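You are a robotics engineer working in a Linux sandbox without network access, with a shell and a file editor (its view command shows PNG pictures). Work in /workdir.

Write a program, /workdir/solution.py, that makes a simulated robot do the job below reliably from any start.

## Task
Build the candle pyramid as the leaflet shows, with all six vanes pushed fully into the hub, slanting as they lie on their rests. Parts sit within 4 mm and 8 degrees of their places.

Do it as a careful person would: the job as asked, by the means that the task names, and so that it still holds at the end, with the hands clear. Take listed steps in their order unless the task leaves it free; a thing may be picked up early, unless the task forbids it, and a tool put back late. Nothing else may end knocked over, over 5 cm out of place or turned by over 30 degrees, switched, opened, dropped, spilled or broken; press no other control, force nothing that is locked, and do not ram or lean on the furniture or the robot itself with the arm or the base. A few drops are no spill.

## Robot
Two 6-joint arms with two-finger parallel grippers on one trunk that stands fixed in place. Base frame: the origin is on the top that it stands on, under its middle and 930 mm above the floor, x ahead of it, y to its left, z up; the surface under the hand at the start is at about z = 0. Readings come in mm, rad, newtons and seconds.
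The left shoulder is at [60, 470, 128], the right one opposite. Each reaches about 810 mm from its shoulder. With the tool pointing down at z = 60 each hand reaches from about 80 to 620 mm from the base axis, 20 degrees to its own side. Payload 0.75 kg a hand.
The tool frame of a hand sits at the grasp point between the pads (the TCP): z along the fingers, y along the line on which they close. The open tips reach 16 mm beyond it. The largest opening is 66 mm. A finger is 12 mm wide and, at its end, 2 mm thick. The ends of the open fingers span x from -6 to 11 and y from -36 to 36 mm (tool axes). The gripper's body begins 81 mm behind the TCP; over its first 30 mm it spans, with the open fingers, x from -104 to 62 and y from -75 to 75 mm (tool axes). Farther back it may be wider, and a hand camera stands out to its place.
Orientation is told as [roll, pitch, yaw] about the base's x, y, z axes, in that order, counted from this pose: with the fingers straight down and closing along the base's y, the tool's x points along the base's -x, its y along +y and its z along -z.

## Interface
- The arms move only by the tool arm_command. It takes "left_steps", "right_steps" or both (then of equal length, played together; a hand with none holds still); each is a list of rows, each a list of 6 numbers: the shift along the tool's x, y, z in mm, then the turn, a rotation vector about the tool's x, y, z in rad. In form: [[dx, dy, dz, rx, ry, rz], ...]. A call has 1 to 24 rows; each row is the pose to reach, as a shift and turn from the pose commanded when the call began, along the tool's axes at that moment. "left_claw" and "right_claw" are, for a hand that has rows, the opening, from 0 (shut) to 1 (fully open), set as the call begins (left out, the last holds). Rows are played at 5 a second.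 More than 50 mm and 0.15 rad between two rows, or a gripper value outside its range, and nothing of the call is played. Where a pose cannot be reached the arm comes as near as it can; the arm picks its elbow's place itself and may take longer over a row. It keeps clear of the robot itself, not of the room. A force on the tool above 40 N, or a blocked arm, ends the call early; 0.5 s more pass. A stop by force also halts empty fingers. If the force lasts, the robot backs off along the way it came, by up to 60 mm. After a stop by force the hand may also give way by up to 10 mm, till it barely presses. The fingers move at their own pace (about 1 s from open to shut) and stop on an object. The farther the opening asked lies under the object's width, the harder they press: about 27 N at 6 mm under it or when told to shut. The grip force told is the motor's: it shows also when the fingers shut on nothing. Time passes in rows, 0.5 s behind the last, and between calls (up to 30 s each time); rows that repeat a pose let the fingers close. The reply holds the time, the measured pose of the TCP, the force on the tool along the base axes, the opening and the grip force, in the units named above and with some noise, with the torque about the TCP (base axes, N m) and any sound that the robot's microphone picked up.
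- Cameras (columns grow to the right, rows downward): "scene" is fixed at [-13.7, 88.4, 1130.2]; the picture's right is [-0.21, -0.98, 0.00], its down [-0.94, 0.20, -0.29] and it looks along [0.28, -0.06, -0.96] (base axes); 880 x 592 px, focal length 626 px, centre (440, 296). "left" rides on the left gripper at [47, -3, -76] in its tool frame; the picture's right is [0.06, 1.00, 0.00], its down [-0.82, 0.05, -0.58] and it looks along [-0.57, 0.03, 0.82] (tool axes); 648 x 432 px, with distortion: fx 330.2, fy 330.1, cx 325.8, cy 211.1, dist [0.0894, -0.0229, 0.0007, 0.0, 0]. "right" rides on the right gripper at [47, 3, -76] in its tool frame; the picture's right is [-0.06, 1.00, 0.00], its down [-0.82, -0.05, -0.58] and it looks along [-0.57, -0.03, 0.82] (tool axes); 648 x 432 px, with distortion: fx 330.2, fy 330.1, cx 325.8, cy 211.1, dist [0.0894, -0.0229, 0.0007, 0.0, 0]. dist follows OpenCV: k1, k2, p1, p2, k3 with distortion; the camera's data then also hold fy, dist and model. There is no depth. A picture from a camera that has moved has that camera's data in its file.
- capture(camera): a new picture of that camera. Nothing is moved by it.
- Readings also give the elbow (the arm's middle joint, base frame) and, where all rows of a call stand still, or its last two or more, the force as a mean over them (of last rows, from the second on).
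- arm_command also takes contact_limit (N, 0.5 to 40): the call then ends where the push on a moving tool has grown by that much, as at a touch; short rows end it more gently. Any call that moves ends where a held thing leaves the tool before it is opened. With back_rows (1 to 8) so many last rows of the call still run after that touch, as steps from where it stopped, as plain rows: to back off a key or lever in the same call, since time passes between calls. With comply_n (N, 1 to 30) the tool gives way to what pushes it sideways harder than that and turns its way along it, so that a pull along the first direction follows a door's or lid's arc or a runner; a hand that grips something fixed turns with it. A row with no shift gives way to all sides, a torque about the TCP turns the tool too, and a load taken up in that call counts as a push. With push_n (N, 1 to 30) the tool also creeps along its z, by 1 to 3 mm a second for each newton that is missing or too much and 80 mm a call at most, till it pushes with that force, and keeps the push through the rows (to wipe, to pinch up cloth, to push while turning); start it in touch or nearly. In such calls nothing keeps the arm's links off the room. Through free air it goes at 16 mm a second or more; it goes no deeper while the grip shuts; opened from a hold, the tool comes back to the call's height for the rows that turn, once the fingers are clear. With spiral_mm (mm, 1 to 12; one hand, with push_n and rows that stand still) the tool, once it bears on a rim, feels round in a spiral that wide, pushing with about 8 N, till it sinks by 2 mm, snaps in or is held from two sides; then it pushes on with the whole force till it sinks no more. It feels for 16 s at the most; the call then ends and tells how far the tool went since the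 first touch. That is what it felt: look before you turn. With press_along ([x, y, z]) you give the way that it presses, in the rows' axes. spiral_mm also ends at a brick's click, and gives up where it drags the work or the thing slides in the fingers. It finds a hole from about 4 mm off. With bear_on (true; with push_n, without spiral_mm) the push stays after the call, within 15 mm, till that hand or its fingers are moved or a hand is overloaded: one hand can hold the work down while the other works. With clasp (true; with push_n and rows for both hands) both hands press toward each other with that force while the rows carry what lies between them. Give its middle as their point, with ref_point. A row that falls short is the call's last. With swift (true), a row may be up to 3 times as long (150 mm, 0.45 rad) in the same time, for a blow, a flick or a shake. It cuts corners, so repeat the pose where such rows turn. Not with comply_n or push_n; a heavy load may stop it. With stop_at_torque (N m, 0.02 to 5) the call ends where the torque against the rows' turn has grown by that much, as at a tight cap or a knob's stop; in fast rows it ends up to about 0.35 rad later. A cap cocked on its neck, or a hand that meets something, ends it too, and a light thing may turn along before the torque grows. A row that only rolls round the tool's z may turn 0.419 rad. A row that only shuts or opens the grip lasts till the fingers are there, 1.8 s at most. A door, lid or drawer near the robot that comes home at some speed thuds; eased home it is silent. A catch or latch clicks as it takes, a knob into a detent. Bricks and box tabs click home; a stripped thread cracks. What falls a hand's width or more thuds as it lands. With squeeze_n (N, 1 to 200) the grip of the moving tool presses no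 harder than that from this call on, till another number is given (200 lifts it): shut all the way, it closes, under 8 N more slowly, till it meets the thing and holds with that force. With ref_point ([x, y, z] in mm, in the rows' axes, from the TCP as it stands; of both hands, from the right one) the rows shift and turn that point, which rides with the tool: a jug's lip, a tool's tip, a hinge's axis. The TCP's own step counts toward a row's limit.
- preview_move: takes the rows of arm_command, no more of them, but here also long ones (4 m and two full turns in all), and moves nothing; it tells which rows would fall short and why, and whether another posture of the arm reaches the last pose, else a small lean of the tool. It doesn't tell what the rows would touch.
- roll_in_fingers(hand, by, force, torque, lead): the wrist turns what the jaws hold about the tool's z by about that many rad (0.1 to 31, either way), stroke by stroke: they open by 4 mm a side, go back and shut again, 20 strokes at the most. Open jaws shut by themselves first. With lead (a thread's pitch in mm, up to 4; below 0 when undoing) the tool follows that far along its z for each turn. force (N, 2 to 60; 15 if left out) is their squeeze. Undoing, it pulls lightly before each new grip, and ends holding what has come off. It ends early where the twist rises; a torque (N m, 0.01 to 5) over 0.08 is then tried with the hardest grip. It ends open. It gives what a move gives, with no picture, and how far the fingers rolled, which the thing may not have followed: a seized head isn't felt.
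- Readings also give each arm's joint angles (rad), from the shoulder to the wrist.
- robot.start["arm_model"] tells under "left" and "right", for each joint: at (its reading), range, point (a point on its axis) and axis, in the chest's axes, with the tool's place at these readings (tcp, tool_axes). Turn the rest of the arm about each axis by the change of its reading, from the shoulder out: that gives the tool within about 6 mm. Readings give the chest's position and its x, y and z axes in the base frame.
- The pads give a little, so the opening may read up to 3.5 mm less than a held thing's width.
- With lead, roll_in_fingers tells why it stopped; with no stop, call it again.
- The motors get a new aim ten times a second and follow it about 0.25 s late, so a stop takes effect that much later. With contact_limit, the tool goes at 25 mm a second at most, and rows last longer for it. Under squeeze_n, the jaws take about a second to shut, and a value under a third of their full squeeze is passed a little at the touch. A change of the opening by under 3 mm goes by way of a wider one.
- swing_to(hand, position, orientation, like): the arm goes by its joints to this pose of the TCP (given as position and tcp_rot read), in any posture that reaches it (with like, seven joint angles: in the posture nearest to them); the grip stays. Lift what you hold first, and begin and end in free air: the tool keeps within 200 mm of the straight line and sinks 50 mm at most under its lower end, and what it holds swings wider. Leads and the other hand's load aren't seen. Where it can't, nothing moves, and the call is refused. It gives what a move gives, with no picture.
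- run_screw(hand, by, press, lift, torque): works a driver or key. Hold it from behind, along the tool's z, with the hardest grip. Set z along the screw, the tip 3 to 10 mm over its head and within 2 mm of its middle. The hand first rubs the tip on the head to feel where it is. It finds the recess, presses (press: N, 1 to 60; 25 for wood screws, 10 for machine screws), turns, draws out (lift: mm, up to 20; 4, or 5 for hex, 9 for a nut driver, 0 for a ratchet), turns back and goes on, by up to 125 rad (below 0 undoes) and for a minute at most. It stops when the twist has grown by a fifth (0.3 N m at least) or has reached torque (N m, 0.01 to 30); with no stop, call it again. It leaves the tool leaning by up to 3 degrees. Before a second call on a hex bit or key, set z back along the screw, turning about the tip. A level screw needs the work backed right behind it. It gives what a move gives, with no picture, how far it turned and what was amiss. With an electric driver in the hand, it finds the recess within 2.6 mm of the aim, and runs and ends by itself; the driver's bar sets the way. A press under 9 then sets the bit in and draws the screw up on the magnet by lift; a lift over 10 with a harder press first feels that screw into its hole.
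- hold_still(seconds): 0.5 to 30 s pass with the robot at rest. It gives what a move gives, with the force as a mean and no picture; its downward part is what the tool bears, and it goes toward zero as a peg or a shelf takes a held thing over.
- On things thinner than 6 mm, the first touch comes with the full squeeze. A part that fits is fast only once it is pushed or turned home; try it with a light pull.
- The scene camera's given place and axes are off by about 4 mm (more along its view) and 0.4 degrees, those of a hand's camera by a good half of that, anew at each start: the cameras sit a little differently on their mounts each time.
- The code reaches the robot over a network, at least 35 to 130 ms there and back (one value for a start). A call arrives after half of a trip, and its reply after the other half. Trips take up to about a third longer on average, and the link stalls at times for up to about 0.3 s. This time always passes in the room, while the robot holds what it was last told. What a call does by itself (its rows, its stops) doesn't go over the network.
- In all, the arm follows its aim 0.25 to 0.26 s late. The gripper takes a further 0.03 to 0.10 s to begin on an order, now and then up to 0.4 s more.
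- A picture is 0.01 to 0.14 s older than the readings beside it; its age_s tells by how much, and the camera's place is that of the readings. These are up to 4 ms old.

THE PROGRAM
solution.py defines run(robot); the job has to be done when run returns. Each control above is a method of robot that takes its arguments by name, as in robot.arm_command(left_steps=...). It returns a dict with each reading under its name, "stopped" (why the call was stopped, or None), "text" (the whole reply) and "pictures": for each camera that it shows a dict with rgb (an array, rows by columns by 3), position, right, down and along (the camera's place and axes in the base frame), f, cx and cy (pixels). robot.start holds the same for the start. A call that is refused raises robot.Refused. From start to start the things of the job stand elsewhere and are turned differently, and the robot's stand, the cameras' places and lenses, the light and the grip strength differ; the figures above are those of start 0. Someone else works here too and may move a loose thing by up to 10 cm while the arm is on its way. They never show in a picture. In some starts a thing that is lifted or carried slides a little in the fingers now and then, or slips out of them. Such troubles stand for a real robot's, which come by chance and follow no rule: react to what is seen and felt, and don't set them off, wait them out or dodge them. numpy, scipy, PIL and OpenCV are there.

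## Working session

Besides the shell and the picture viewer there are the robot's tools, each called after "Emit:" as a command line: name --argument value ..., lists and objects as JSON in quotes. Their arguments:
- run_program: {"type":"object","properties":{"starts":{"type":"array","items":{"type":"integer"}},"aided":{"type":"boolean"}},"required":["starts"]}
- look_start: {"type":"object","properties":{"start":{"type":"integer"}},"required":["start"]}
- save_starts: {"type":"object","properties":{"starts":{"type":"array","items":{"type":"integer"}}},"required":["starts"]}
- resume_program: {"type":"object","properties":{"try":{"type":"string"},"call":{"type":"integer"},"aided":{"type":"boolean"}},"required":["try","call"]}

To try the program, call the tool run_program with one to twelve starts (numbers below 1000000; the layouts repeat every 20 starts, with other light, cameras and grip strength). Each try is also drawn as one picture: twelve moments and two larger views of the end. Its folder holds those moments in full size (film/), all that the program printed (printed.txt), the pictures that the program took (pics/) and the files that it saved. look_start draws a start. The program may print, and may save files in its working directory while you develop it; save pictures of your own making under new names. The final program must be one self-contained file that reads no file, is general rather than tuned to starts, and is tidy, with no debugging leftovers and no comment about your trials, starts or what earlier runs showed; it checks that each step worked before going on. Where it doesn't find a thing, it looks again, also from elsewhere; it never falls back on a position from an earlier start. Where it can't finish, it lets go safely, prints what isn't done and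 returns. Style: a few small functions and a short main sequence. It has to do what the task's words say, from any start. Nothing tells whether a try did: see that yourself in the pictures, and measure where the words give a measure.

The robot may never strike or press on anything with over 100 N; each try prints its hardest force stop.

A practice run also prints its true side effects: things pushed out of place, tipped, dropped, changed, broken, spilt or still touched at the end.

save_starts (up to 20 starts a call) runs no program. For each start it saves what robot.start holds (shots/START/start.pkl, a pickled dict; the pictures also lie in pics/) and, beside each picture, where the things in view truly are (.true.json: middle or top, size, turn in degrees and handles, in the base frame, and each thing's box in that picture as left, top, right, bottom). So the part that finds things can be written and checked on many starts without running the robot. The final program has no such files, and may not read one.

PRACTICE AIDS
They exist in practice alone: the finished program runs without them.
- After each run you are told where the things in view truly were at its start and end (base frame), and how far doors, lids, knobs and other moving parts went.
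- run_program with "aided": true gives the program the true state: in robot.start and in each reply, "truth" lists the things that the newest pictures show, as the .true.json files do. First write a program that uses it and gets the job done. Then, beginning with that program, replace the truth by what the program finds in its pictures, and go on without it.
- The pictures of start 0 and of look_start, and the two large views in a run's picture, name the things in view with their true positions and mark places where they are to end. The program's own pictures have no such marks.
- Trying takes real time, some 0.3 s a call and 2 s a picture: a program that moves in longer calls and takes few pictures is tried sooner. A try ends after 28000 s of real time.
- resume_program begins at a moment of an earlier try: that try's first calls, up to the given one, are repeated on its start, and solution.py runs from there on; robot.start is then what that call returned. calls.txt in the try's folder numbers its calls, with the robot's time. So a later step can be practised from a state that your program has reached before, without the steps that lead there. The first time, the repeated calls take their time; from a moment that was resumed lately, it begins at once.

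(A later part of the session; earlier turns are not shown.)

```bash
cd /workdir && cat src/a_geom.py src/b_shape.py src/c_model.py
```

```text
import functools
import itertools

import cv2
import numpy as np
from scipy.spatial import ConvexHull
from scipy.spatial.transform import Rotation

rad, deg = np.radians, np.degrees
X, Y, Z = np.eye(3)


# ---------------------------------------------------------------- poses (4 x 4, mm)

def unit(v):
    return v / np.maximum(np.linalg.norm(v, axis=-1, keepdims=True), 1e-12)


def norm(v):
    return float(np.linalg.norm(v))


def wrap(angle, period=2 * np.pi):
    return (angle + period / 2) % period - period / 2


def pose(p=(0, 0, 0), R=None):
    T = np.eye(4)
    T[:3, 3] = p
    if R is not None:
        T[:3, :3] = R
    return T


def rot(v):
    return cv2.Rodrigues(np.asarray(v, float))[0]


def turn(v):
    return pose(R=rot(v))


def inv(T):
    return pose(-T[:3, :3].T @ T[:3, 3], T[:3, :3].T)


def apply(T, points):
    return np.asarray(points, float) @ T[:3, :3].T + T[:3, 3]


def step(v):
    """The pose for a shift and a rotation vector."""
    return pose(v[:3], rot(v[3:]))


def offset(A, B):
    """Shift and rotation vector that lead from A to B, along A's axes."""
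    D = inv(A) @ B
    return np.r_[D[:3, 3], Rotation.from_matrix(D[:3, :3]).as_rotvec()]


def shifted(T, v):
    return pose(T[:3, 3] + v, T[:3, :3])


def rot_between(a, b):
    axis = np.cross(a, b)
    if norm(axis) < 1e-9 and a @ b < 0:
        return rot(np.pi * unit(np.cross(a, [0.6, 0.8, 0.01])))
    return rot(unit(axis) * np.arctan2(norm(axis), a @ b))


def angle_between(a, b):
    return deg(np.arctan2(norm(np.cross(a, b)), a @ b))


def heading(v):
    return np.arctan2(v[1], v[0])


def level(angle):
    return np.array([np.cos(angle), np.sin(angle), 0.0])


# ---------------------------------------------------------------- shapes

COLOURS = dict(table=(182, 160, 143), mat=(125, 133, 124), walnut=(122, 89, 73), pine=(240, 212, 162),
               brass=(190, 145, 62), red=(188, 46, 41), black=(45, 45, 48), green=(88, 148, 104),
               paper=(240, 238, 235), steel=(120, 120, 118), hole=(38, 26, 22), knot=(120, 95, 60),
               socket=(95, 16, 18), robot=(48, 48, 50), unknown=(170, 165, 160))
MATERIAL = {name: i for i, name in enumerate(COLOURS)}
RGB = np.array(list(COLOURS.values()), float)
EDGE_STEP = 1.003
MAX_FACES = 12


class Shape:
    """Cone sections and convex blocks, with points along their edges."""

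    def __init__(self):
        self.cones = np.zeros((0, 11))      # foot, axis, height, two radii, material, outlined
        self.planes = np.zeros((0, MAX_FACES, 4))
        self.balls = np.zeros((0, 5))       # ball round each block, material
        self.edges = np.zeros((0, 6))       # point, direction
        self.corners = np.zeros((0, 3))

    def line(self, a, b):
        a, b = np.array(a, float), np.array(b, float)
        n = max(int(norm(b - a) / EDGE_STEP), 1)
        points = a + np.outer((np.arange(n) + 0.5) / n, b - a)
        self.edges = np.vstack([self.edges, np.c_[points, np.tile(unit(b - a), (n, 1))]])

    def circle(self, T, r, z):
        n = max(int(2 * np.pi * r / EDGE_STEP), 16)
        a = np.arange(n) * 2 * np.pi / n
        points = apply(T, np.c_[r * np.cos(a), r * np.sin(a), np.full(n, z)])
        self.edges = np.vstack([self.edges, np.c_[points, np.c_[-np.sin(a), np.cos(a), 0 * a] @ T[:3, :3].T]])

    def lathe(self, material, profile, T=np.eye(4), edges=True):
        """A turned piece from (radius, height) pairs that rise along T's z."""
        for (r0, z0), (r1, z1) in zip(profile, profile[1:]):
            if z1 > z0:
                row = [*apply(T, [0, 0, z0]), *T[:3, 2], z1 - z0, r0, r1, MATERIAL[material], edges]
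                self.cones = np.vstack([self.cones, row])
        for r, z in profile if edges else ():
            self.circle(T, r, z)
        return self

    def hole(self, x, y, z, r, material='hole'):
        self.lathe(material, [(r, z - 0.02), (r, z + 0.02)], pose([x, y, 0]), edges=False)
        self.circle(pose([x, y, 0]), r, z + 0.02)

    def block(self, material, corners):
        corners = np.array(corners, float)
        faces = ConvexHull(corners).equations
        faces = faces[np.unique(faces.round(4) + 0.0, axis=0, return_index=True)[1]]
        middle = (corners.min(0) + corners.max(0)) / 2
        self.planes = np.vstack([self.planes, [np.resize(faces, (MAX_FACES, 4))]])
        radius = np.linalg.norm(corners - middle, axis=1).max()
        self.balls = np.vstack([self.balls, [*middle, radius, MATERIAL[material]]])
        self.corners = np.vstack([self.corners, corners])
        return self

    def prism(self, material, outline, z0, z1, T=np.eye(4), edges=True):
        low, high = (apply(T, [(x, y, z) for x, y in outline]) for z in (z0, z1))
        for i in range(len(outline)) if edges else ():
            self.line(high[i - 1], high[i])
            if z1 - z0 > 0.5:
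                self.line(low[i - 1], low[i])
                self.line(low[i], high[i])
        return self.block(material, np.vstack([low, high]))

    def box(self, material, xs, ys, zs, T=np.eye(4), edges=True):
        outline = [(xs[0], ys[0]), (xs[1], ys[0]), (xs[1], ys[1]), (xs[0], ys[1])]
        return self.prism(material, outline, *zs, T, edges)

    def outline(self, eye):
        """Edge points, with those where the turned pieces are seen to end from this eye."""
        c = self.cones[self.cones[:, 10] > 0]
        foot, axis, height, r0, r1 = c[:, :3], c[:, 3:6], c[:, 6], c[:, 7], c[:, 8]
        rise = np.sum((eye - foot) * axis, 1)
        out = eye - foot - rise[:, None] * axis
        cos = (r0 + (r1 - r0) / height * rise) / np.maximum(np.linalg.norm(out, axis=1), 1e-6)
        counts = np.where(abs(cos) < 0.98, np.maximum(height / EDGE_STEP, 1), 0).astype(int)
        i = np.repeat(np.arange(len(c)), counts)
        s = ((np.arange(len(i)) - (np.cumsum(counts) - counts)[i] + 0.5) / counts[i])[:, None]
        parts = [self.edges]
        for side in (-1, 1):
            way = cos[i, None] * unit(out[i]) + side * np.sqrt(1 - cos[i, None] ** 2) * np.cross(axis[i], unit(out[i]))
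            run = axis[i] * height[i, None] + way * (r1 - r0)[i, None]
            parts.append(np.c_[foot[i] + way * r0[i, None] + s * run, unit(run)])
        return np.vstack(parts)

    def skin(self):
        """Points spread over the shape's edges and flanks."""
        flanks = [self.outline(1e4 * eye)[len(self.edges):, :3] for eye in (X, Y)]
        return np.vstack([self.corners, np.vstack([self.edges[:, :3], *flanks])[::5]])

    def bounds(self):
        return self.skin.min(0) - 2, self.skin.max(0) + 2

    def gap(self, points, limit):
        """How far the nearest of the points lies outside the shape, up to the limit."""
        points = points[np.all((points > self.bounds[0] - limit) & (points < self.bounds[1] + limit), 1)]
        if len(points) and len(self.cones):
            c, d = self.cones, points[:, None] - self.cones[:, :3]
            h = np.einsum('nck,ck->nc', d, c[:, 3:6])
            radius = c[:, 7] + (c[:, 8] - c[:, 7]) * np.clip(h / c[:, 6], 0, 1)
            out, past = np.sqrt(abs(np.sum(d * d, 2) - h * h)) - radius, abs(h - c[:, 6] / 2) - c[:, 6] / 2
            limit = min(limit, np.where(np.minimum(out, past) > 0, np.hypot(out, past), np.maximum(out, past)).min())
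        if len(points) and len(self.planes):
            near = np.linalg.norm(self.balls[:, :3] - points.mean(0), axis=1) - self.balls[:, 3]
            planes = self.planes[near < limit + norm(np.ptp(points, axis=0))]
            limit = min(limit, (planes[..., :3] @ points.T + planes[..., 3:]).max(1).min(initial=limit))
        return limit


class Frame:
    """A pose, perhaps riding on another one, and the shape that it carries."""

    def __init__(self, T, shape=None, parent=None):
        self.T, self.shape, self.parent = T, shape, parent

    def world(self):
        return self.T if self.parent is None else self.parent.world() @ self.T

    def chain(self):
        return [self] + (self.parent.chain() if self.parent else [])


def clearance(these, those, limit=25.0):
    """The least gap between two groups of bodies, up to the limit."""
    placed = [[(b.shape, b.world()) for b in group] for group in (these, those)]
    balls = [np.array([[*apply(T, sum(s.bounds) / 2), norm(s.bounds[1] - s.bounds[0]) / 2] for s, T in group])
             for group in placed]
    apart = np.linalg.norm(balls[0][:, None, :3] - balls[1][:, :3], axis=2) - balls[0][:, 3:] - balls[1][:, 3]
    for i, j in zip(*np.nonzero(apart < limit)):
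        (a, A), (b, B) = placed[0][i], placed[1][j]
        D = inv(B) @ A
        limit = a.gap(apply(inv(D), b.skin), b.gap(apply(D, a.skin), limit))
        if limit <= 0:
            break
    return limit


def pairs_near(rays, centres, radii):
    """The rays from the origin that pass through each ball."""
    along = rays.astype('f4') @ centres.T.astype('f4')
    need = np.sum(centres ** 2, 1) - radii ** 2 - 1
    return np.nonzero(along > np.where(need > 0, np.sqrt(abs(need)), -1e9).astype('f4'))


def hit_cones(rays, cones):
    i, j = pairs_near(rays, cones[:, :3] + cones[:, 3:6] * cones[:, 6:7] / 2,
                      np.hypot(cones[:, 6] / 2, cones[:, 7:9].max(1)))
    d, c = rays[i], cones[j]
    o, axis, height, r0, r1 = -c[:, :3], c[:, 3:6], c[:, 6], c[:, 7], c[:, 8]
    oz, dz, k = np.sum(o * axis, 1), np.sum(d * axis, 1) + 1e-12, (r1 - r0) / height
    o, d = o - oz[:, None] * axis, d - dz[:, None] * axis
    a, b = np.sum(d * d, 1) - (k * dz) ** 2 + 1e-12, np.sum(o * d, 1) - (r0 + k * oz) * k * dz
    disc = b * b - a * (np.sum(o * o, 1) - (r0 + k * oz) ** 2)
    side = (-b - np.sqrt(abs(disc))) / a
    side[(disc < 0) | (abs(oz + side * dz - height / 2) > height / 2) | (side < 0)] = np.inf
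    cap = (np.where(dz < 0, height, 0) - oz) / dz
    cap[(np.linalg.norm(o + cap[:, None] * d, axis=1) > np.where(dz < 0, r1, r0)) | (cap < 0)] = np.inf
    t = np.minimum(side, cap)
    flank = unit(unit(o + np.minimum(t, 1e5)[:, None] * d) - k[:, None] * axis)
    return i, j, t, np.where((cap < side)[:, None], -np.sign(dz)[:, None] * axis, flank)


def hit_blocks(rays, planes, balls):
    i, j = pairs_near(rays, balls[:, :3], balls[:, 3])
    slope = np.einsum('nfk,nk->nf', planes[j, :, :3], rays[i]) + 1e-12
    t = -planes[j, :, 3] / slope
    enter = np.where(slope < 0, t, -np.inf)
    face, near = enter.argmax(1), enter.max(1)
    near[(near > np.where(slope > 0, t, np.inf).min(1)) | (near < 0)] = np.inf
    return i, j, near, planes[j, face, :3]


def cast(bodies, eye, rays):
    """Distance, material, surface normal and body number of what each ray meets first."""
    cones, planes, balls = [], [], []
    for number, body in enumerate(bodies):
        T, s = shifted(body.world(), -eye), body.shape
        c, b = s.cones, s.balls
        cones.append(np.c_[apply(T, c[:, :3]), c[:, 3:6] @ T[:3, :3].T, c[:, 6:10], np.full(len(c), number)])
        planes.append(s.planes @ inv(T))
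        balls.append(np.c_[apply(T, b[:, :3]), b[:, 3:], np.full(len(b), number)])
    cones, planes, balls = np.vstack(cones), np.vstack(planes), np.vstack(balls)
    depth, normal = np.full(len(rays), 1e5), np.tile(Z, (len(rays), 1))
    labels = np.tile([MATERIAL['unknown'], -1], (len(rays), 1))
    for (i, j, t, n), solids in ((hit_cones(rays, cones), cones), (hit_blocks(rays, planes, balls), balls)):
        np.minimum.at(depth, i, t)
        first = t <= depth[i]
        normal[i[first]], labels[i[first]] = n[first], solids[j[first], -2:]
    return depth, labels[:, 0], normal, labels[:, 1]


# ---------------------------------------------------------------- the kit (origin: the table under the base's middle)

MAT_TOP, BASE_TOP, BEARING_TOP = 12.0, 32.0, 36.0
MAT_X, MAT_Y = (-150, 215), (-375, 375)
PILLAR_LENGTH, PILLAR_PEG = 132.0, 11.0
SHAFT_LENGTH, DISC_TOP = 157.0, 23.4
SINGER_PEG, CROSS_THICKNESS = 9.0, 12.0
HUB_FLAT, SOCKET_HEIGHT = 22.0, 11.0
PILLAR_HOLES = [85 * level(rad(a)) for a in (-45, 45, -135, 135)]
SINGER_HOLES = [38 * level(rad(a)) + DISC_TOP * Z for a in (0, 120, 240)]
PILLAR_RACK = [pose([x, 345, 15]) for x in (-90, -30, 30, 90)]
VANE_RESTS = [pose([x, y, 30], rot(-np.pi / 2 * Z)) for y in (-262, -130) for x in (-100, -30, 40)]
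CROSS_REST = pose([112, 215, MAT_TOP], rot(np.pi / 4 * Z))


def room_shape():
    """The table, and the space that the leaflet, the wall and the carton take up."""
    s = Shape().box('table', (-360, 480), (-900, 900), (-40, 0), edges=False)
    s.block('unknown', [(x, y, z) for x, z in ((250, 0), (375, 290), (430, 290), (430, 0)) for y in (-275, 225)])
    s.box('unknown', (430, 500), (-900, 900), (0, 900), edges=False)
    return s.box('unknown', (-400, 430), (-900, -598), (0, 215), edges=False)


def mat_shape():
    s = Shape().box('mat', MAT_X, MAT_Y, (0, MAT_TOP - 1))
    s.box('mat', np.add(MAT_X, (1.5, -1.5)), np.add(MAT_Y, (1.5, -1.5)), (0, MAT_TOP), edges=False)
    return s.box('paper', (-146.2, -132), (-65.2, 65.2), (MAT_TOP, MAT_TOP + 0.1))


def racks_shape():
    s = Shape().box('pine', (-110, 110), (330, 360), (MAT_TOP, 26))
    s.box('pine', (-100, -40), (175, 235), (MAT_TOP, 28)).hole(-70, 205, 28, 3.2, 'knot')
    s.box('pine', (115, 145), (-270, -110), (MAT_TOP, 24))
    for y in (-130, -190, -250):
        s.hole(130, y, 24, 4.4, 'knot')
    for rest in VANE_RESTS:
        T = shifted(rest, -rest[2, 3] * Z)
        s.box('pine', (2.5, 12), (-8, 8), (MAT_TOP, 26), T)
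        for ys in ((-8, -5), (5, 8)):
            s.box('pine', (2.5, 12), ys, (26, 28), T)
        s.box('pine', (85.5, 95), (-23, -19.2), (MAT_TOP, 23.3), T)
        s.box('pine', (85.5, 95), (3.5, 11.9), (MAT_TOP, 33), T)
    return s


def base_shape():
    s = Shape().lathe('walnut', [(105, MAT_TOP), (105, BASE_TOP)])
    s.lathe('brass', [(16, BASE_TOP), (16, BEARING_TOP)]).hole(0, 0, BEARING_TOP, 3.1)
    for k, hole in enumerate(PILLAR_HOLES):
        ring = 88 * level(k * np.pi / 2)
        s.lathe('brass', [(10, BASE_TOP), (10, 41)], pose(ring)).hole(*ring[:2], 41, 6.8)
        s.hole(*hole[:2], BASE_TOP, 6.1)
    return s


def turntable_shape():
    s = Shape().lathe('green', [(56, 15), (56, DISC_TOP)]).lathe('steel', [(1, 0), (2.9, 3), (2.9, 15)])
    s.lathe('steel', [(2.9, DISC_TOP), (2.9, SHAFT_LENGTH - 2.6), (0.6, SHAFT_LENGTH)])
    for hole in SINGER_HOLES:
        s.hole(*hole, 4.2)
    return s


def singer_shape():
    s = Shape().lathe('pine', [(2.5, 0), (4, 1.5), (4, SINGER_PEG)])
    s.lathe('red', [(9.5, SINGER_PEG), (9.6, 27), (9.1, 33), (4.5, 41.4)])
    s.lathe('pine', [(4.5, 41.4), (6.5, 42.4), (6.5, 45.4), (5.5, 51)])
    return s.lathe('black', [(9.4, 51), (9.4, 51.8), (5.6, 51.8), (5.6, 60)])


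def pillar_shape():
    half = [(4.3, 0), (6, 2), (6, PILLAR_PEG), (10, PILLAR_PEG), (10, 21), (6.9, 26.1), (10.1, 31.4), (10.1, 35.4),
            (6.9, 41.1), (10, 44.7)]
    return Shape().lathe('pine', half + [(r, PILLAR_LENGTH - z) for r, z in half[::-1]])


def cross_shape():
    s = Shape()
    bar = [(100, 7), (94, 13), (-94, 13), (-100, 7), (-100, -7), (-94, -13), (94, -13), (100, -7)]
    for k in range(2):
        s.prism('walnut', bar, 0, CROSS_THICKNESS, turn(k * np.pi / 2 * Z))
    for k in range(4):
        s.hole(*85 * level(k * np.pi / 2)[:2], CROSS_THICKNESS, 6.3)
    s.hole(0, 0, CROSS_THICKNESS, 3.5)
    return s


def hub_shape():
    corners = [HUB_FLAT / np.cos(np.pi / 6) * level(rad(a))[:2] for a in range(30, 360, 60)]
    s = Shape().prism('red', corners, 0, 22).lathe('red', [(7.7, 22), (7.7, 37.3), (5, 40)])
    for k in range(6):
        s.box('socket', (SOCKET_HEIGHT - 4.1, SOCKET_HEIGHT + 4.1), (-4.3, 4.3), (HUB_FLAT - 0.02, HUB_FLAT + 0.02),
              turn(k * np.pi / 3 * Z) @ turn(-np.pi / 2 * Y))
    return s


def vane_shape():
    blade = [(36, -9), (98, -20), (110, -13), (110, 13), (98, 20), (36, 9)]
    return Shape().box('pine', (0, 42), (-4, 4), (-3.8, 3.8)).prism('pine', blade, -1.1, 1.1, turn(rad(30) * X))


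# ---------------------------------------------------------------- the robot's body

def stand_shape():
    s = Shape().lathe('unknown', [(48, 0), (48, 100)])
    s.lathe('unknown', [(24, 100), (24, 500)], turn(-0.2 * Y))
    for y in (-470, 470):
        s.lathe('robot', [(105, 0), (105, 15), (65, 15), (65, 130)], pose([60, y, 0]))
    return s


def finger_shape(side):
    """A finger, from its inner face; only the edges that show sharply are given."""
    c = np.array([(8.2, 0, 16), (-1.85, 0, 16), (8.2, 1.5, 16), (-1.85, 1.5, 16),
                  (22.5, 7, -55), (-27.3, 7, -55), (22.5, 32.6, -55), (-27.3, 32.6, -55)]) * [1, side, 1]
    s = Shape().block('robot', c)
    for a, b in ((0, 1), (1, 5), (2, 6)):
        s.line(c[a], c[b])
    s.corners = np.vstack([c[:4] + (c[4:] - c[:4]) * share for share in np.linspace(0, 1, 18)])
    s.lathe('robot', [(9.6, 7), (9.6, 30)], pose([15.5, 0, -47]) @ turn(-side * np.pi / 2 * X), edges=False)
    return s.box('robot', (-27, 23), (7 * side, 30 * side), (-68, -55), edges=False)


def gripper_shape():
    s = Shape().box('robot', (-27, 22), (-75, 75), (-105, -68)).box('robot', (22, 62), (-13, 13), (-98, -66))
    s.box('robot', (-107, -55), (-27, 27), (-147, -99)).box('robot', (-55, 25), (-24, 24), (-150, -105))
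    return s.box('robot', (-32, 34), (-31, 31), (-215, -150))


def link_shape():
    return Shape().box('robot', (-28, 28), (-32, 32), (-25, 325))
```

```bash
cd /workdir && cat src/d_fit.py src/e_arm.py
```

```text
# ---------------------------------------------------------------- fitting shapes to pictures

def camera_pose(picture):
    u, _, vt = np.linalg.svd(np.column_stack([picture['right'], picture['down'], picture['along']]))
    return pose(picture['position'], u @ vt)


class View(Frame):
    """A picture, the pose of its camera and the bodies that may show in it."""

    def __init__(self, picture, T, parent=None, bodies=()):
        super().__init__(T, None, parent)
        self.bodies = list(bodies)
        self.rgb = np.asarray(picture['rgb'], 'f4')
        self.log = np.log(self.rgb + 20)
        self.size = np.array(self.rgb.shape[1::-1])
        self.f = np.array([picture['f'], picture.get('fy', picture['f'])])
        self.centre = np.array([picture['cx'], picture['cy']]) - 0.5
        self.dist = np.array(picture.get('dist', np.zeros(5)), float)

    def project(self, points):
        p = apply(inv(self.world()), points)
        xy = p[..., :2] / np.maximum(p[..., 2:], 1e-3)
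        k1, k2, p1, p2, k3 = self.dist
        x, y = xy[..., 0], xy[..., 1]
        r2 = np.minimum(x * x + y * y, 2.0)
        skew = np.stack([2 * p1 * x * y + p2 * (r2 + 2 * x * x), p1 * (r2 + 2 * y * y) + 2 * p2 * x * y], -1)
        bent = xy * (1 + r2 * (k1 + r2 * (k2 + r2 * k3)))[..., None] + np.clip(skew, -0.01, 0.01)
        return bent * self.f + self.centre

    def rays(self, pixels):
        flat = ((np.reshape(pixels, (-1, 1, 2)) - self.centre) / self.f).astype(float)
        xy = cv2.undistortPoints(flat, np.eye(3), self.dist)[:, 0]
        return unit(np.c_[xy, np.ones(len(xy))]) @ self.world()[:3, :3].T

    def eye(self):
        return self.world()[:3, 3]

    def on_level(self, pixels, z):
        rays = self.rays(pixels)
        return self.eye() + rays * ((z - self.eye()[2]) / np.minimum(rays[:, 2:], -1e-3))

    def inside(self, pixels, margin=3):
        return np.all((pixels > margin) & (pixels < self.size - 1 - margin), -1)

    def freeze(self, moving):
        """Keep the camera and the moving bodies where they stand now."""
        self.T, self.parent = self.world(), None
        self.bodies = [Frame(b.world(), b.shape) if b in moving else b for b in self.bodies]

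    def expect(self, pixels, bodies=None):
        return cast(self.bodies if bodies is None else bodies, self.eye(), self.rays(pixels))

    def materials(self):
        """The likeliest material of each pixel, with the light's colour taken from the mat and the table."""
        grid = np.mgrid[8:self.size[0]:16, 8:self.size[1]:16].reshape(2, -1).T
        material = self.expect(grid)[1]
        ground = np.isin(material, [MATERIAL['mat'], MATERIAL['table']])
        light = np.median(np.vstack([self.rgb[grid[:, 1], grid[:, 0]][ground] / RGB[material[ground]], [1, 1, 1]]), 0)
        entries = [(MATERIAL[name], RGB[MATERIAL[name]] * dim + glare) for name, dims, glares in PALETTE
                   for dim in np.geomspace(*dims, 7) for glare in glares]
        palette = tint(np.minimum(np.array([rgb for _, rgb in entries]) * light, 255))
        seen = tint(cv2.GaussianBlur(self.rgb, (0, 0), 0.7))
        nearest = (seen @ (2 * palette.T) - np.sum(palette ** 2, 1)).argmax(2)
        return np.array([m for m, _ in entries])[nearest]


PALETTE = [('table', (0.4, 1.3), [0]), ('mat', (0.52, 1.35), [0]), ('walnut', (0.45, 1.25), [0]),
           ('pine', (0.45, 1.2), [0]), ('brass', (0.4, 1.1), [0]), ('red', (0.35, 1.25), [0, 25]),
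           ('black', (0.3, 1.4), [0]), ('green', (0.5, 1.1), [0, 35, 70]), ('paper', (0.7, 1.1), [0])]


def tint(rgb):
    """Colours in a space where brightness counts for less than hue."""
    log = np.log(rgb + 20).astype('f4')
    return log - 0.65 * log.mean(-1, keepdims=True)


def lookup(image, pixels):
    return cv2.remap(image, pixels[..., 0].astype('f4'), pixels[..., 1].astype('f4'), cv2.INTER_LINEAR,
                     borderMode=cv2.BORDER_REPLICATE)


def shade(material, normal):
    return np.log(RGB[material] + 20) + np.log(0.68 + 0.32 * np.maximum(normal[:, 2:], -0.1))


class Edges:
    """The edge points that a view should show, with the change of colour across each."""

    def __init__(self, view, subjects, wanted=None, spacing=5.0):
        self.view, eye = view, view.eye()
        self.subjects = [b for b in view.bodies if b in subjects]
        rows = []
        for number, body in enumerate(self.subjects):
            e = body.shape.outline(apply(inv(body.world()), eye))
            T = body.world()
            p = apply(T, e[:, :3])
            a, b = view.project(p), view.project(p + 0.1 * e[:, 3:] @ T[:3, :3].T)
            gap = np.linalg.norm(b - a, axis=1) * 10 * EDGE_STEP
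            share = gap / (spacing * 0.4 if wanted and body in wanted else spacing)
            keep = view.inside(a) & (np.arange(len(e)) * 0.618034 % 1 < share)
            rows.append(np.c_[np.full(len(e), number), e[:, :3], p, a, unit(b - a)[:, ::-1] * [1, -1]][keep])
        rows = np.vstack(rows + [np.zeros((0, 11))])
        if len(rows):
            distance = np.linalg.norm(rows[:, 4:7] - eye, axis=1)
            rows = rows[cast(view.bodies, eye, unit(rows[:, 4:7] - eye))[0] > distance - 0.4]
        change = np.zeros((len(rows), 3))
        if len(rows):
            pixels = rows[:, 7:9] + np.array([-2.4, -0.7, 0.7, 2.4])[:, None, None] * rows[:, 9:11]
            _, material, normal, _ = cast(view.bodies, eye, view.rays(pixels))
            colour, material = shade(material, normal).reshape(4, -1, 3), material.reshape(4, -1)
            change = colour[2] - colour[1]
            size = np.linalg.norm(change, axis=1)
            clutter = np.linalg.norm(colour[1] - colour[0], axis=1) + np.linalg.norm(colour[3] - colour[2], axis=1)
            keep = (size > np.where(material[1] == material[2], 0.55, 0.3)) & (clutter < np.maximum(0.9 * size, 0.5))
            rows, change = rows[keep], change[keep]
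        self.owner, self.local, self.normal = rows[:, 0].astype(int), rows[:, 1:4], rows[:, 9:11]
        self.change = unit(change)

    def of(self, body):
        return self.owner == (self.subjects.index(body) if body in self.subjects else -1)

    def points(self):
        T = np.array([b.world() for b in self.subjects] + [np.eye(4)])[self.owner]
        return np.einsum('nij,nj->ni', T[:, :3, :3], self.local) + T[:, :3, 3]

    def motion(self, frames):
        """The points' pixels, and how these move with each frame's six freedoms."""
        p = self.points()
        pixels = self.view.project(p)
        slope = np.stack([self.view.project(p + 0.01 * d) - pixels for d in np.eye(3)], -1) * 100
        J = np.zeros((len(p), 2, 6 * len(frames)))
        for k, frame in enumerate(frames):
            rides = np.array([frame in b.chain() for b in self.subjects] + [False])[self.owner]
            sign = rides.astype(float) - (frame in self.view.chain())
            if sign.any():
                T = frame.world()
                along = slope @ T[:3, :3] * sign[:, None, None]
                J[:, :, 6 * k:6 * k + 6] = np.concatenate([along, np.cross(apply(inv(T), p)[:, None], along)], 2)
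        return pixels, J

    def search(self, reach):
        """Find each point's edge along its normal, to a part of a pixel."""
        pixels = self.view.project(self.points())
        self.found, self.weight = pixels, np.zeros(len(pixels))
        if not len(pixels):
            return
        s = np.arange(-2 * reach - 4, 2 * reach + 5) / 2
        line = pixels[:, None] + s[:, None] * self.normal[:, None]
        aside = self.normal[:, None, ::-1] * [1, -1]
        rgb = sum(lookup(self.view.rgb, line + k * aside) for k in (-0.8, 0, 0.8)) / 3
        log = np.log(rgb + 20)
        jump = log[:, 6:] - log[:, :-6]
        strength = np.einsum('nsk,nk->ns', jump, self.change)
        strength *= np.clip((abs(strength) / (np.linalg.norm(jump, axis=2) + 1e-6) - 0.2) / 0.5, 0, 1)
        s = s[3:-3]
        slope = np.einsum('nsk,nk->ns', rgb[:, 5:-1] - rgb[:, 1:-5], self.change)
        peak = (slope[:, 1:-1] >= slope[:, :-2]) & (slope[:, 1:-1] > slope[:, 2:])
        merit = peak * np.sqrt(np.maximum(strength[:, 1:-1], 0)) * (1 - 0.5 * (s[1:-1] / reach) ** 2)
        k, n = merit.argmax(1) + 1, np.arange(len(pixels))
        a, b, c = slope[n, k - 1], slope[n, k], slope[n, k + 1]
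        shift = s[k] + 0.25 * np.clip((a - c) / np.minimum(a - 2 * b + c, -1e-6), -1, 1)
        self.found = pixels + shift[:, None] * self.normal
        self.weight = np.clip((strength[n, k] - 0.07) / 0.2, 0, 1) * (merit.max(1) > 0)

    def misses(self):
        return np.sum((self.found - self.view.project(self.points())) * self.normal, 1)


def spread(shift, tilt, pivot=(0, 0, 0)):
    """The root of a pose's covariance, from mm and from degrees about a pivot."""
    root = np.diag(np.r_[np.broadcast_to(shift, 3), rad(np.broadcast_to(tilt, 3))] + 1e-6)
    root[:3, 3:] = np.cross(pivot, root[3:, 3:]).T
    return root


class Fit:
    """Moves the free frames, each within its spread, till the subjects' edges lie on those in the views."""

    def __init__(self, views, subjects, free):
        self.views, self.subjects, self.frames = views, subjects, list(free)
        self.prior = [f.T.copy() for f in self.frames]
        self.root = np.zeros((6 * len(free),) * 2)
        for k, f in enumerate(self.frames):
            self.root[6 * k:6 * k + 6, 6 * k:6 * k + 6] = free[f]
        self.x = np.zeros(len(self.root))

    def set(self, x):
        self.x = x
        for f, T, v in zip(self.frames, self.prior, (self.root @ x).reshape(-1, 6)):
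            f.T = T @ step(v)

    def sample(self, spacing=5.0):
        self.edges = [Edges(v, self.subjects, self.frames, spacing) for v in self.views]

    def sweep(self, width=2.5, budget=5000):
        """Try a grid over the freedoms that move the edges most; returns the grid's step in pixels."""
        self.sample(9.0)
        sets = [(e, *e.motion(self.frames)) for e in self.edges if len(e.owner)]
        if not sets:
            return 0
        A = np.vstack([J.reshape(-1, len(self.x)) for _, _, J in sets]) @ self.root
        size, modes = np.linalg.eigh(A.T @ A / (len(A) / 2))
        size, pitch = np.sqrt(np.maximum(size, 1e-12)), 2.0
        while np.prod(2 * np.floor(width * size / pitch) + 1) > budget:
            pitch *= 1.1
        ticks = [np.arange(-n, n + 1) * pitch / s for s, n in zip(size, np.floor(width * size / pitch))]
        grid = np.array(list(itertools.product(*ticks))) @ modes.T
        score, count = np.zeros(len(grid)), 0
        for e, pixels, J in sets:
            soft = cv2.GaussianBlur(e.view.log, (0, 0), pitch * 0.5)
            slopes = np.dstack([np.gradient(soft, axis=1), np.gradient(soft, axis=0)]).reshape(-1, 6) * (pitch + 1)
            want = (e.normal[:, :, None] * e.change[:, None]).reshape(-1, 6).astype('f4')
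            for i in range(0, len(pixels), 1 + len(pixels) // 400):
                at = np.clip(pixels[i] + 0.5 + grid @ (J[i] @ self.root).T, 0, e.view.size - 1).astype(int)
                g = slopes[at[:, 1] * e.view.size[0] + at[:, 0]]
                power = np.sum(g * g, 1)
                score += np.maximum(g @ want[i], 0) ** 2 / (power + 0.02)
                count += 1
        self.set(self.x + grid[np.argmax(score / count - 0.004 * np.sum((grid + self.x) ** 2, 1))])
        return pitch

    def solve(self, softness):
        for _ in range(4):
            H, g = np.eye(len(self.x)), -self.x
            for e in self.edges:
                pixels, J = e.motion(self.frames)
                A = np.einsum('nk,nkj->nj', e.normal, J) @ self.root
                miss = np.sum((e.found - pixels) * e.normal, 1)
                w = e.weight / (1 + (miss / softness) ** 2) ** 2 / max(softness, 1.0) ** 2
                H, g = H + A.T @ (A * w[:, None]), g + A.T @ (w * miss)
            self.set(self.x + np.linalg.solve(H, g))
        self.covariance = self.root @ np.linalg.inv(H) @ self.root.T

    def refine(self, reaches=(8, 5, 3, 2)):
        self.x = np.linalg.solve(self.root, np.concatenate([offset(T, f.T) for T, f in zip(self.prior, self.frames)]))
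        for reach in reaches:
            self.sample()
            for _ in range(2):
                for e in self.edges:
                    e.search(reach)
                self.solve(reach * 0.5)
        return self

    def support(self, *bodies):
        """The share and the number of the bodies' edge points that the pictures bear out."""
        good = np.concatenate([((e.weight > 0.15) & (abs(e.misses()) < 1.1))[e.of(b)]
                               for e in self.edges for b in bodies])
        return good.sum() / max(len(good), 1), int(good.sum())

    def doubt(self, frame):
        k = 6 * self.frames.index(frame)
        return self.covariance[k:k + 6, k:k + 6]


# ---------------------------------------------------------------- the arms

UPPER_ARM, FOREARM, HAND, BEND = 305.85, 300.0, 199.75, np.arctan2(59.55, 300)
LOWEST = np.array([-3.0, -1.75, 0.3, -3.0, 0.2, -3.0])
HIGHEST = np.array([3.0, 1.18, 2.95, 3.0, 2.1, 3.0])
POINTING_DOWN = np.diag([-1.0, 1.0, -1.0])
FULL_OPENING = 66.0


def tool_axes(azimuth, lean=0, roll=0):
    """Fingers that lean from straight down toward the azimuth, then roll (degrees)."""
    return rot(rad(azimuth) * Z) @ rot(-rad(lean) * Y) @ POINTING_DOWN @ rot(rad(roll) * Z)


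def links(q):
    """The upper arm, forearm and tool for these joint angles, from the shoulder."""
    swing = rot(q[0] * Z)
    upper, fore = swing @ rot((q[1] + BEND) * Y), swing @ rot((q[1] + q[2]) * Y)
    elbow, tool = UPPER_ARM * upper[:, 2], fore @ rot(q[3] * Z) @ rot(q[4] * Y) @ rot(q[5] * Z)
    return pose(R=upper), pose(elbow, fore), pose(elbow + FOREARM * fore[:, 2] + HAND * tool[:, 2], tool)


def joints(T):
    """The joint angles for one or many tool poses; NaN where they are out of reach."""
    R = T[..., :3, :3]
    x, y, z = np.moveaxis(T[..., :3, 3] - HAND * R[..., 2], -1, 0)
    cos = (x * x + y * y + z * z - UPPER_ARM ** 2 - FOREARM ** 2) / (2 * UPPER_ARM * FOREARM)
    swing, bend = np.arctan2(y, x), np.arccos(np.where(abs(cos) < 1, cos, np.nan))
    upper = np.arctan2(np.hypot(x, y), z) - np.arctan2(FOREARM * np.sin(bend), UPPER_ARM + FOREARM * np.cos(bend))
    out = np.stack([np.cos(swing), np.sin(swing), 0 * swing], -1)
    along = out * np.sin(upper + bend)[..., None] + Z * np.cos(upper + bend)[..., None]
    aside = np.cross(Z, out)
    M = np.stack([np.cross(aside, along), aside, along], -2) @ R
    return np.stack([swing, upper - BEND, bend + BEND, np.arctan2(M[..., 1, 2], M[..., 0, 2]),
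                     np.arccos(np.clip(M[..., 2, 2], -1, 1)), np.arctan2(M[..., 2, 1], -M[..., 2, 0])], -1)


def within_limits(q):
    return np.all((q > LOWEST) & (q < HIGHEST), -1)


def sag_and_friction(q):
    """By how much the joints give under the arm's weight, and by how much they trail when they move."""
    fore = np.sin(q[1] + q[2])
    load = max(np.sin(q[1] + BEND) + 0.55 * fore, 0)
    return rad([0, load, 0.55 * fore, 0, 0.1, 0]), rad([0.28, 0.15 + 0.45 * load, 0.42 * fore, 0.13, 0.15, 0.35])


class Arm:
    """One arm: where it truly is, learnt from its camera, and moves that allow for its soft joints."""

    def __init__(self, robot, name, stand):
        self.robot, self.name, self.stand = robot, name, stand
        self.shoulder = pose([60, 470 if name == 'left' else -470, 128])
        self.error = np.zeros(18)           # of the shoulder's pose, the joints' zeros and the tool's pose
        self.covariance = np.diag(np.r_[6, 6, 6, rad([0.4, 0.4, 0.4, 1.5, 1.5, 1.5, 2.5, 2.5, 2.5]),
                                        1.5, 1.5, 1.5, rad([0.3, 0.3, 0.3])] ** 2)
        self.upper, self.fore = Frame(pose(), link_shape()), Frame(pose(), link_shape())
        self.hand = Frame(pose(), gripper_shape())
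        self.fingers = [Frame(pose(), finger_shape(side), self.hand) for side in (1, -1)]
        self.bodies = [*self.fingers, self.hand, self.fore, self.upper]
        self.camera = Frame(inv(self.tool_reading(robot.start)) @ camera_pose(robot.start['pictures'][name]))
        self.nominal_camera = self.camera.T
        self.aim, self.held, self.q = None, None, None
        self.way, self.trim = np.zeros(6), np.zeros(6)
        self.read(robot.start)

    def tool_reading(self, reply):
        R = Rotation.from_euler('xyz', reply[self.name + '_tcp_rot']).as_matrix()
        return pose(reply[self.name + '_position'], R @ POINTING_DOWN)

    def read(self, reply):
        self.width, self.force = reply[self.name + '_gripper_width'], np.array(reply[self.name + '_wrist_force'])
        self.take_reading(self.tool_reading(reply))

    def take_reading(self, T):
        q = joints(inv(self.shoulder) @ T)
        moved = 0 if self.q is None else min(norm(q - self.q), 1.0)
        self.covariance[12:, 12:] += spread(0.3, 0.06) ** 2 * moved
        self.q = q
        self.show()

    def root(self, error):
        return self.stand.T @ self.shoulder @ step(error[:6])

    def tool(self, q=None, error=None):
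        """The tool's true pose at these joint readings."""
        q, error = self.q if q is None else q, self.error if error is None else error
        return self.root(error) @ links(q + error[6:12])[2] @ step(error[12:])

    def joints_for(self, T):
        return joints(inv(self.root(self.error)) @ T @ inv(step(self.error[12:]))) - self.error[6:12]

    def show(self, q=None, width=None):
        """Set the arm's bodies as they would stand at these joints, or as they stand now."""
        q, width = self.q if q is None else q, self.width if width is None else width
        self.upper.T, self.fore.T, hand = (self.root(self.error) @ T for T in links(q + self.error[6:12]))
        self.hand.T = hand @ step(self.error[12:])
        for finger, side in zip(self.fingers, (1, -1)):
            finger.T = pose([0, side * width / 2, 0])

    def doubt(self):
        """How the tool's pose hangs on the errors, and its covariance."""
        T = self.tool()
        A = np.array([offset(T, self.tool(error=self.error + 1e-5 * d)) for d in np.eye(18)]).T / 1e-5
        return A, A @ self.covariance @ A.T + spread(0.15, 0.03) ** 2

    def learn(self, T, covariance):
        """Take in the tool's pose as a picture has shown it."""
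        A, before = self.doubt()
        gain = self.covariance @ A.T @ np.linalg.inv(before)
        self.error = self.error + gain @ offset(self.tool(), T)
        self.covariance = self.covariance - gain @ (before - covariance) @ gain.T
        self.show()

    def command(self, rows, **options):
        reply = self.robot.arm_command(**{self.name + '_steps': np.asarray(rows, float).tolist()}, **options)
        self.read(reply)
        if reply['stopped']:
            self.aim = None
        return reply

    def take_up(self):
        """Make the commanded pose known again, with the hand staying about where it is."""
        q = self.q - sag_and_friction(self.q)[0] - self.trim
        T = self.shoulder @ links(q)[2]
        angles = Rotation.from_matrix(T[:3, :3] @ POINTING_DOWN).as_euler('xyz')
        self.read(self.robot.swing_to(hand=self.name, position=T[:3, 3].tolist(), orientation=angles.tolist()))
        self.aim, self.way = q, np.zeros(6)

    def send(self, aims, **options):
        """Play joint aims as rows; False if the arm was stopped."""
        for first in range(0, len(aims), 24):
            start, chunk = links(self.aim)[2], aims[first:first + 24]
            self.aim = chunk[-1]
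            if self.command([offset(start, links(q)[2]) for q in chunk], **options)['stopped']:
                return False
        return True

    def follow(self, path, pace=45.0, **options):
        """Go through these joint positions, by no more than `pace` mm a row."""
        if self.aim is None:
            self.take_up()
        aims, last = [self.aim], self.q
        for q in path:
            sag, friction = sag_and_friction(q)
            self.way = np.clip(self.way + (q - last) / rad(0.15), -1, 1)
            aims += subdivide(aims[-1], q - sag - self.trim + friction * self.way, pace)
            last = q
        return self.send(aims[1:], **options)

    def line(self, T, start=None, spacing=15.0):
        """Joint positions along the straight way to a tool pose."""
        start = self.tool() if start is None else start
        v = offset(start, T)
        count = int(max(norm(v[:3]) / spacing, norm(v[3:]) / 0.1)) + 1
        return self.joints_for(np.array([start @ step(v * (k + 1) / count) for k in range(count)]))

    def move(self, T, pace=45.0, **options):
        path = self.line(T, spacing=pace * 0.7)
        return bool(within_limits(path).all()) and self.follow(path, pace, **options)

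    def grip(self, width, **options):
        self.command(np.zeros((1, 6)), **{self.name + '_claw': width / FULL_OPENING}, **options)


def subdivide(a, b, pace):
    """Joint positions from a to b that are each within a row's step of the last."""
    for count in itertools.count(1):
        path = np.linspace(a, b, count + 1)
        tools = [links(q)[2] for q in path]
        steps = np.array([offset(A, B) for A, B in zip(tools, tools[1:])]).reshape(-1, 2, 3)
        if np.all(np.linalg.norm(steps, axis=2) < [pace, 0.14]):
            return list(path[1:])
```

```bash
cd /workdir && cat src/f_parts.py src/g_bench.py
```

```text
# ---------------------------------------------------------------- the parts: how they may lie and be gripped

PAD = np.array([2.7, 0, 9])       # the middle of the fingers' hold, in the tool's axes


class Kind:
    """A sort of part. `middle` and `radius` bound its colours; tilts and twists (degrees) are the ways it may lie."""

    def __init__(self, name, shape, colour, middle, radius, tilts, twists, width, grasps):
        self.name, self.shape, self.colour, self.width = name, shape, MATERIAL[colour], width
        self.middle, self.radius = np.array(middle, float), radius
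        self.round = name in ('singer', 'pillar')
        self.lies = [rot(rad(yaw) * Z) @ rot(rad(tilt) * Y) @ rot(rad(twist) * Z)
                     for tilt in tilts for twist in twists for yaw in (range(0, 360, 20) if tilt else [0])]
        self.grasps, self.grasp_costs = (np.array(column) for column in zip(*grasps))


def grasp(point, azimuth, lean, roll, depth):
    """The tool's pose on a part when `point` lies between the pads, `depth` behind the fingertips."""
    return pose(point, tool_axes(azimuth, lean, roll)) @ pose([-PAD[0], 0, depth - 16])


def upright_grasps(heights, depth, leans=(15, 25, 35, 45, 55, 65)):
    return [(grasp([0, 0, height], azimuth, lean, roll, depth), cost + ((lean - 30) / 30) ** 2 + roll / 120)
            for height, cost in heights for lean in leans for roll in (0, 180) for azimuth in range(0, 360, 15)]


TURNTABLE = Kind('turntable', turntable_shape(), 'green', [0, 0, 20], 57, (0, 13, 26, 112), [0], 5.8,
                 upright_grasps([(115, 0), (140, 0.5)], 10))
SINGER = Kind('singer', singer_shape(), 'red', [0, 0, 24], 36, (0, 70, 90), [0], 19, upright_grasps([(25, 0)], 6))
PILLAR = Kind('pillar', pillar_shape(), 'pine', [0, 0, 66], 66, (0, 75, 90), [0], 20,
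              upright_grasps([(78, 0), (116, 0.7)], 9))
CROSS = Kind('cross', cross_shape(), 'walnut', [0, 0, 6], 100, (0, 12), range(0, 90, 15), 26,
             [(grasp(-out * level(rad(azimuth)) + 8 * Z, azimuth, lean, 0, 4), ((lean - 35) / 30) ** 2 + out / 100)
              for azimuth in range(0, 360, 90) for lean in range(15, 60, 5) for out in (32, 45)])
HUB = Kind('hub', hub_shape(), 'red', [0, 0, 14], 29, (0, 24, 90, 140), (0, 20, 40), 15.4,
           upright_grasps([(31, 0)], 4.5, (0, 15, 25, 35, 45)))
VANE = Kind('vane', vane_shape(), 'pine', [64, 0, 0], 64, (0, 30, 150), (90, -90), 8,
            [(grasp([25, 0, 0], 180, lean, 0, 5), ((lean - 25) / 15) ** 2) for lean in range(10, 45, 5)])


class Part(Frame):
    def __init__(self, kind, T=None):
        super().__init__(pose() if T is None else T, kind.shape)
        self.kind, self.found, self.sure, self.fitted = kind, T is not None, T is not None, False

    def middle(self):
        return apply(self.world(), self.kind.middle)

    def spread(self, shift, tilt, pivot=None):
        return spread(shift, np.multiply(tilt, [1, 1, not self.kind.round]),
                      self.kind.middle if pivot is None else pivot)

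    def ride(self, parent):
        T = self.world()
        self.parent, self.T = parent, T if parent is None else inv(parent.world()) @ T


def patches(view, kind, others):
    """The middles of the patches of a kind's colour that the other bodies do not account for."""
    mask = cv2.morphologyEx((view.materials[::2, ::2] == kind.colour).astype('u1'), cv2.MORPH_OPEN, np.ones((2, 2)))
    cells = np.argwhere(mask)
    if not len(cells):
        return []
    depth, material = view.expect(cells[:, ::-1] * 2, others)[:2]
    mask[tuple(cells[np.isin(material, [kind.colour, MATERIAL['robot'], MATERIAL['unknown']])].T)] = 0
    area = np.zeros(mask.shape)
    area[tuple(cells.T)] = (2 * depth / view.f[0]) ** 2
    count, labels, _, middles = cv2.connectedComponentsWithStats(cv2.morphologyEx(mask, cv2.MORPH_OPEN, np.ones((2, 2))))
    areas = np.bincount(labels.ravel(), area.ravel(), count)
    return [2 * middles[k] for k in np.argsort(-areas) if k and areas[k] > 2.5 * kind.radius][:6]


def guesses(view, kind, pixel, others):
    """Ways in which a part may lie at this pixel, as (area explained, share of it borne out, pose)."""
    spot = view.on_level(pixel, 30)[0]
    ground = max(60 - cast(others, spot + 30 * Z, -Z[None])[0][0], 0)
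    depth = norm(spot - view.eye())
    cell = kind.radius / 16 * view.f[0] / depth
    grid = pixel + cell * np.moveaxis(np.mgrid[-26:27, -26:27], 0, -1)[..., ::-1]
    behind, expected = (a.reshape(53, 53) for a in view.expect(grid, others)[:2])
    spots = np.clip(np.rint(grid), 0, view.size - 1).astype(int)
    seen = view.materials[spots[..., 1], spots[..., 0]]
    open_ = view.inside(grid, 0) & (behind > depth - kind.radius)
    colours = [kind.colour] + ([MATERIAL['black'], MATERIAL['pine']] if kind is SINGER else [])
    evidence = np.dstack([open_ * np.where(seen == c, expected != c, -0.7 if c == kind.colour else -0.1)
                          for c in colours]).astype('f4')
    rays, trial, found = view.rays(grid[8:-8, 8:-8]), Frame(pose(), kind.shape), []
    for R in kind.lies:
        height = ground - ((kind.shape.skin - kind.middle) @ R[2]).min()
        trial.T = pose(view.on_level(pixel, height)[0] - R @ kind.middle, R)
        material = cast([trial], view.eye(), rays)[1].reshape(37, 37)
        template = np.dstack([material == c for c in colours]).astype('f4')
        score = cv2.matchTemplate(evidence, template, cv2.TM_CCORR)
        row, column = np.unravel_index(score.argmax(), score.shape)
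        middle = view.on_level(grid[18 + row, 18 + column], height)[0]
        share = min(score.max() / max(template[..., 0].sum(), 1), 1)
        found.append((score.max() * (1 + 0.03 * R[2, 2]), share, pose(middle - R @ kind.middle, R)))
    return found


def recognise(view, part):
    """Poses in which the view may show the part, the likeliest first."""
    others = [b for b in view.bodies if b is not part]
    found = [g for pixel in patches(view, part.kind, others) for g in guesses(view, part.kind, pixel, others)]
    return sorted((g for g in found if g[1] > 0.4), key=lambda g: -g[0])


# ---------------------------------------------------------------- the bench: what stands where, and looking at it

class Failed(Exception):
    """A step did not work; the message says what was seen or felt."""


class Bench:
    def __init__(self, robot):
        self.robot = robot
        self.stand = Frame(pose([-330, 0, 0]), stand_shape())
        self.room, self.mat, self.racks, self.base = (
            Frame(pose(), shape()) for shape in (room_shape, mat_shape, racks_shape, base_shape))
        self.turntable, self.hub, self.cross = Part(TURNTABLE), Part(HUB), Part(CROSS, CROSS_REST)
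        self.singers = [Part(SINGER) for _ in SINGER_HOLES]
        self.pillars = [Part(PILLAR, T) for T in PILLAR_RACK]
        self.vanes = [Part(VANE, T) for T in VANE_RESTS]
        self.parts = [self.turntable, self.hub, *self.singers, *self.pillars, self.cross, *self.vanes]
        self.left, self.right = self.arms = [Arm(robot, name, self.stand) for name in ('left', 'right')]
        self.scene_error = pose()

    def other(self, arm):
        return self.right if arm is self.left else self.left

    def things(self):
        return [self.room, self.stand, self.mat, self.racks, self.base] + [p for p in self.parts if p.found]

    def bodies(self):
        return self.things() + self.left.bodies + self.right.bodies

    def obstacles(self, arm):
        return [b for b in self.things() if arm.hand not in b.chain()] + self.other(arm).bodies

    def landmarks(self):
        return [self.mat, self.racks, self.base]


def scene_view(bench, picture=None):
    picture = picture or bench.robot.capture(camera='scene')['pictures']['scene']
    return View(picture, camera_pose(picture) @ bench.scene_error, bench.stand, bench.bodies())


def hand_view(bench, arm):
    picture = bench.robot.capture(camera=arm.name)['pictures'][arm.name]
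    arm.take_reading(camera_pose(picture) @ inv(arm.nominal_camera))
    return View(picture, arm.camera.T, arm.hand, bench.bodies())


def find_mat(bench):
    """Find where the robot stands to the mat, from the scene camera."""
    view = scene_view(bench)
    marks = bench.landmarks() + [p for p in bench.parts if p.found]
    view.bodies = [bench.room, *marks]
    rough = Fit([view], marks, {bench.stand: spread([60, 60, 0], [0, 0, 1.5])})
    rough.sweep()
    rough.sweep(0.25)
    for arm in bench.arms:
        arm.show()
    view.bodies = bench.bodies()
    fit = Fit([view], marks, {bench.stand: spread([10, 10, 0], [0, 0, 0.7]), view: spread([3, 3, 6], 0.4)}).refine()
    bench.scene_error = bench.scene_error @ inv(fit.prior[1]) @ view.T
    for arm in bench.arms:
        arm.show()
    if fit.support(*marks)[0] < 0.5:
        raise Failed('the mat was not found')


def calibrate_camera(arm, pictures):
    """Find how the hand's camera sits on its mount from the open fingers in its pictures."""
    fingers = [Frame(f.T, f.shape) for f in arm.fingers]
    arm.camera.T = arm.nominal_camera
    fit = Fit([View(p, pose(), arm.camera, fingers) for p in pictures], fingers,
              {arm.camera: spread([1.5, 1.5, 2.5], 0.2)})
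    fit.sweep()
    fit.refine()


def look(bench, arms, doubts=None, earlier=()):
    """Take a picture with each of these hands, and fit the hands and the doubted parts to them."""
    views, doubts = [hand_view(bench, arm) for arm in arms], doubts or {}
    roots = {arm.hand: np.linalg.cholesky(arm.doubt()[1]) for arm in arms}
    fit = Fit(views + list(earlier), bench.landmarks() + list(doubts), {**roots, **doubts})
    for arm, view in zip(arms, views):
        marks = bench.landmarks() + [p for p in bench.parts if p.sure and p not in doubts and p is not arm.held]
        rough = Fit([view], marks, {arm.hand: 1.5 * roots[arm.hand]})
        if rough.sweep() > 3:
            rough.sweep(0.5)
        rough.refine((6, 3))
    for part, root in doubts.items():
        rough = Fit(fit.views, [part], {part: root})
        if rough.sweep() > 3:
            rough.sweep(0.5)
        rough.refine((6, 3))
    fit.refine((3, 2))
    seen = [(arm, arm.hand.T, fit.doubt(arm.hand)) for arm in arms]
    for view in views:
        view.freeze([b for arm in bench.arms for b in arm.bodies])
    for arm, T, covariance in seen:
        arm.learn(T, covariance)
    return fit


def borne_out(fit, part):
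    share, count = fit.support(part)
    return share > 0.5 and count > 12


def identify(bench, views, part):
    """Fit the part to the patch of its colour in the last view; True if the pictures bear that out."""
    for view in views:
        view.bodies = [b for b in view.bodies if b is not part] + [part]
    tried, results = [], []
    for score, _, T in recognise(views[-1], part):
        if len(tried) < 5 and all(differ(part.kind, T, other) for other in tried):
            tried.append(T)
            part.T = T
            fit = Fit(views, [part], {part: part.spread(4, 9)})
            fit.sweep(budget=3000)
            fit.sweep(0.5, 1000)
            share, count = fit.refine((6, 3, 2)).support(part)
            results.append((share * share * count * score * borne_out(fit, part), part.T))
    best, part.T = max(results + [(0, part.T)], key=lambda r: r[0])
    part.found = part.sure = best > 0
    return part.sure


def differ(kind, A, B):
    turned = angle_between(A[:3, 2], B[:3, 2]) if kind.round else deg(norm(offset(A, B)[3:]))
    return turned > 15 or norm(apply(A, kind.middle) - apply(B, kind.middle)) > kind.radius / 2


def spot_lost(bench, view):
    """Give a rough place to each lost part that shows in the view."""
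    for part in bench.parts:
        found = [] if part.found else recognise(view, part)
        if found:
            part.T, part.found, part.sure = found[0][2], True, False
            view.bodies.append(part)
```

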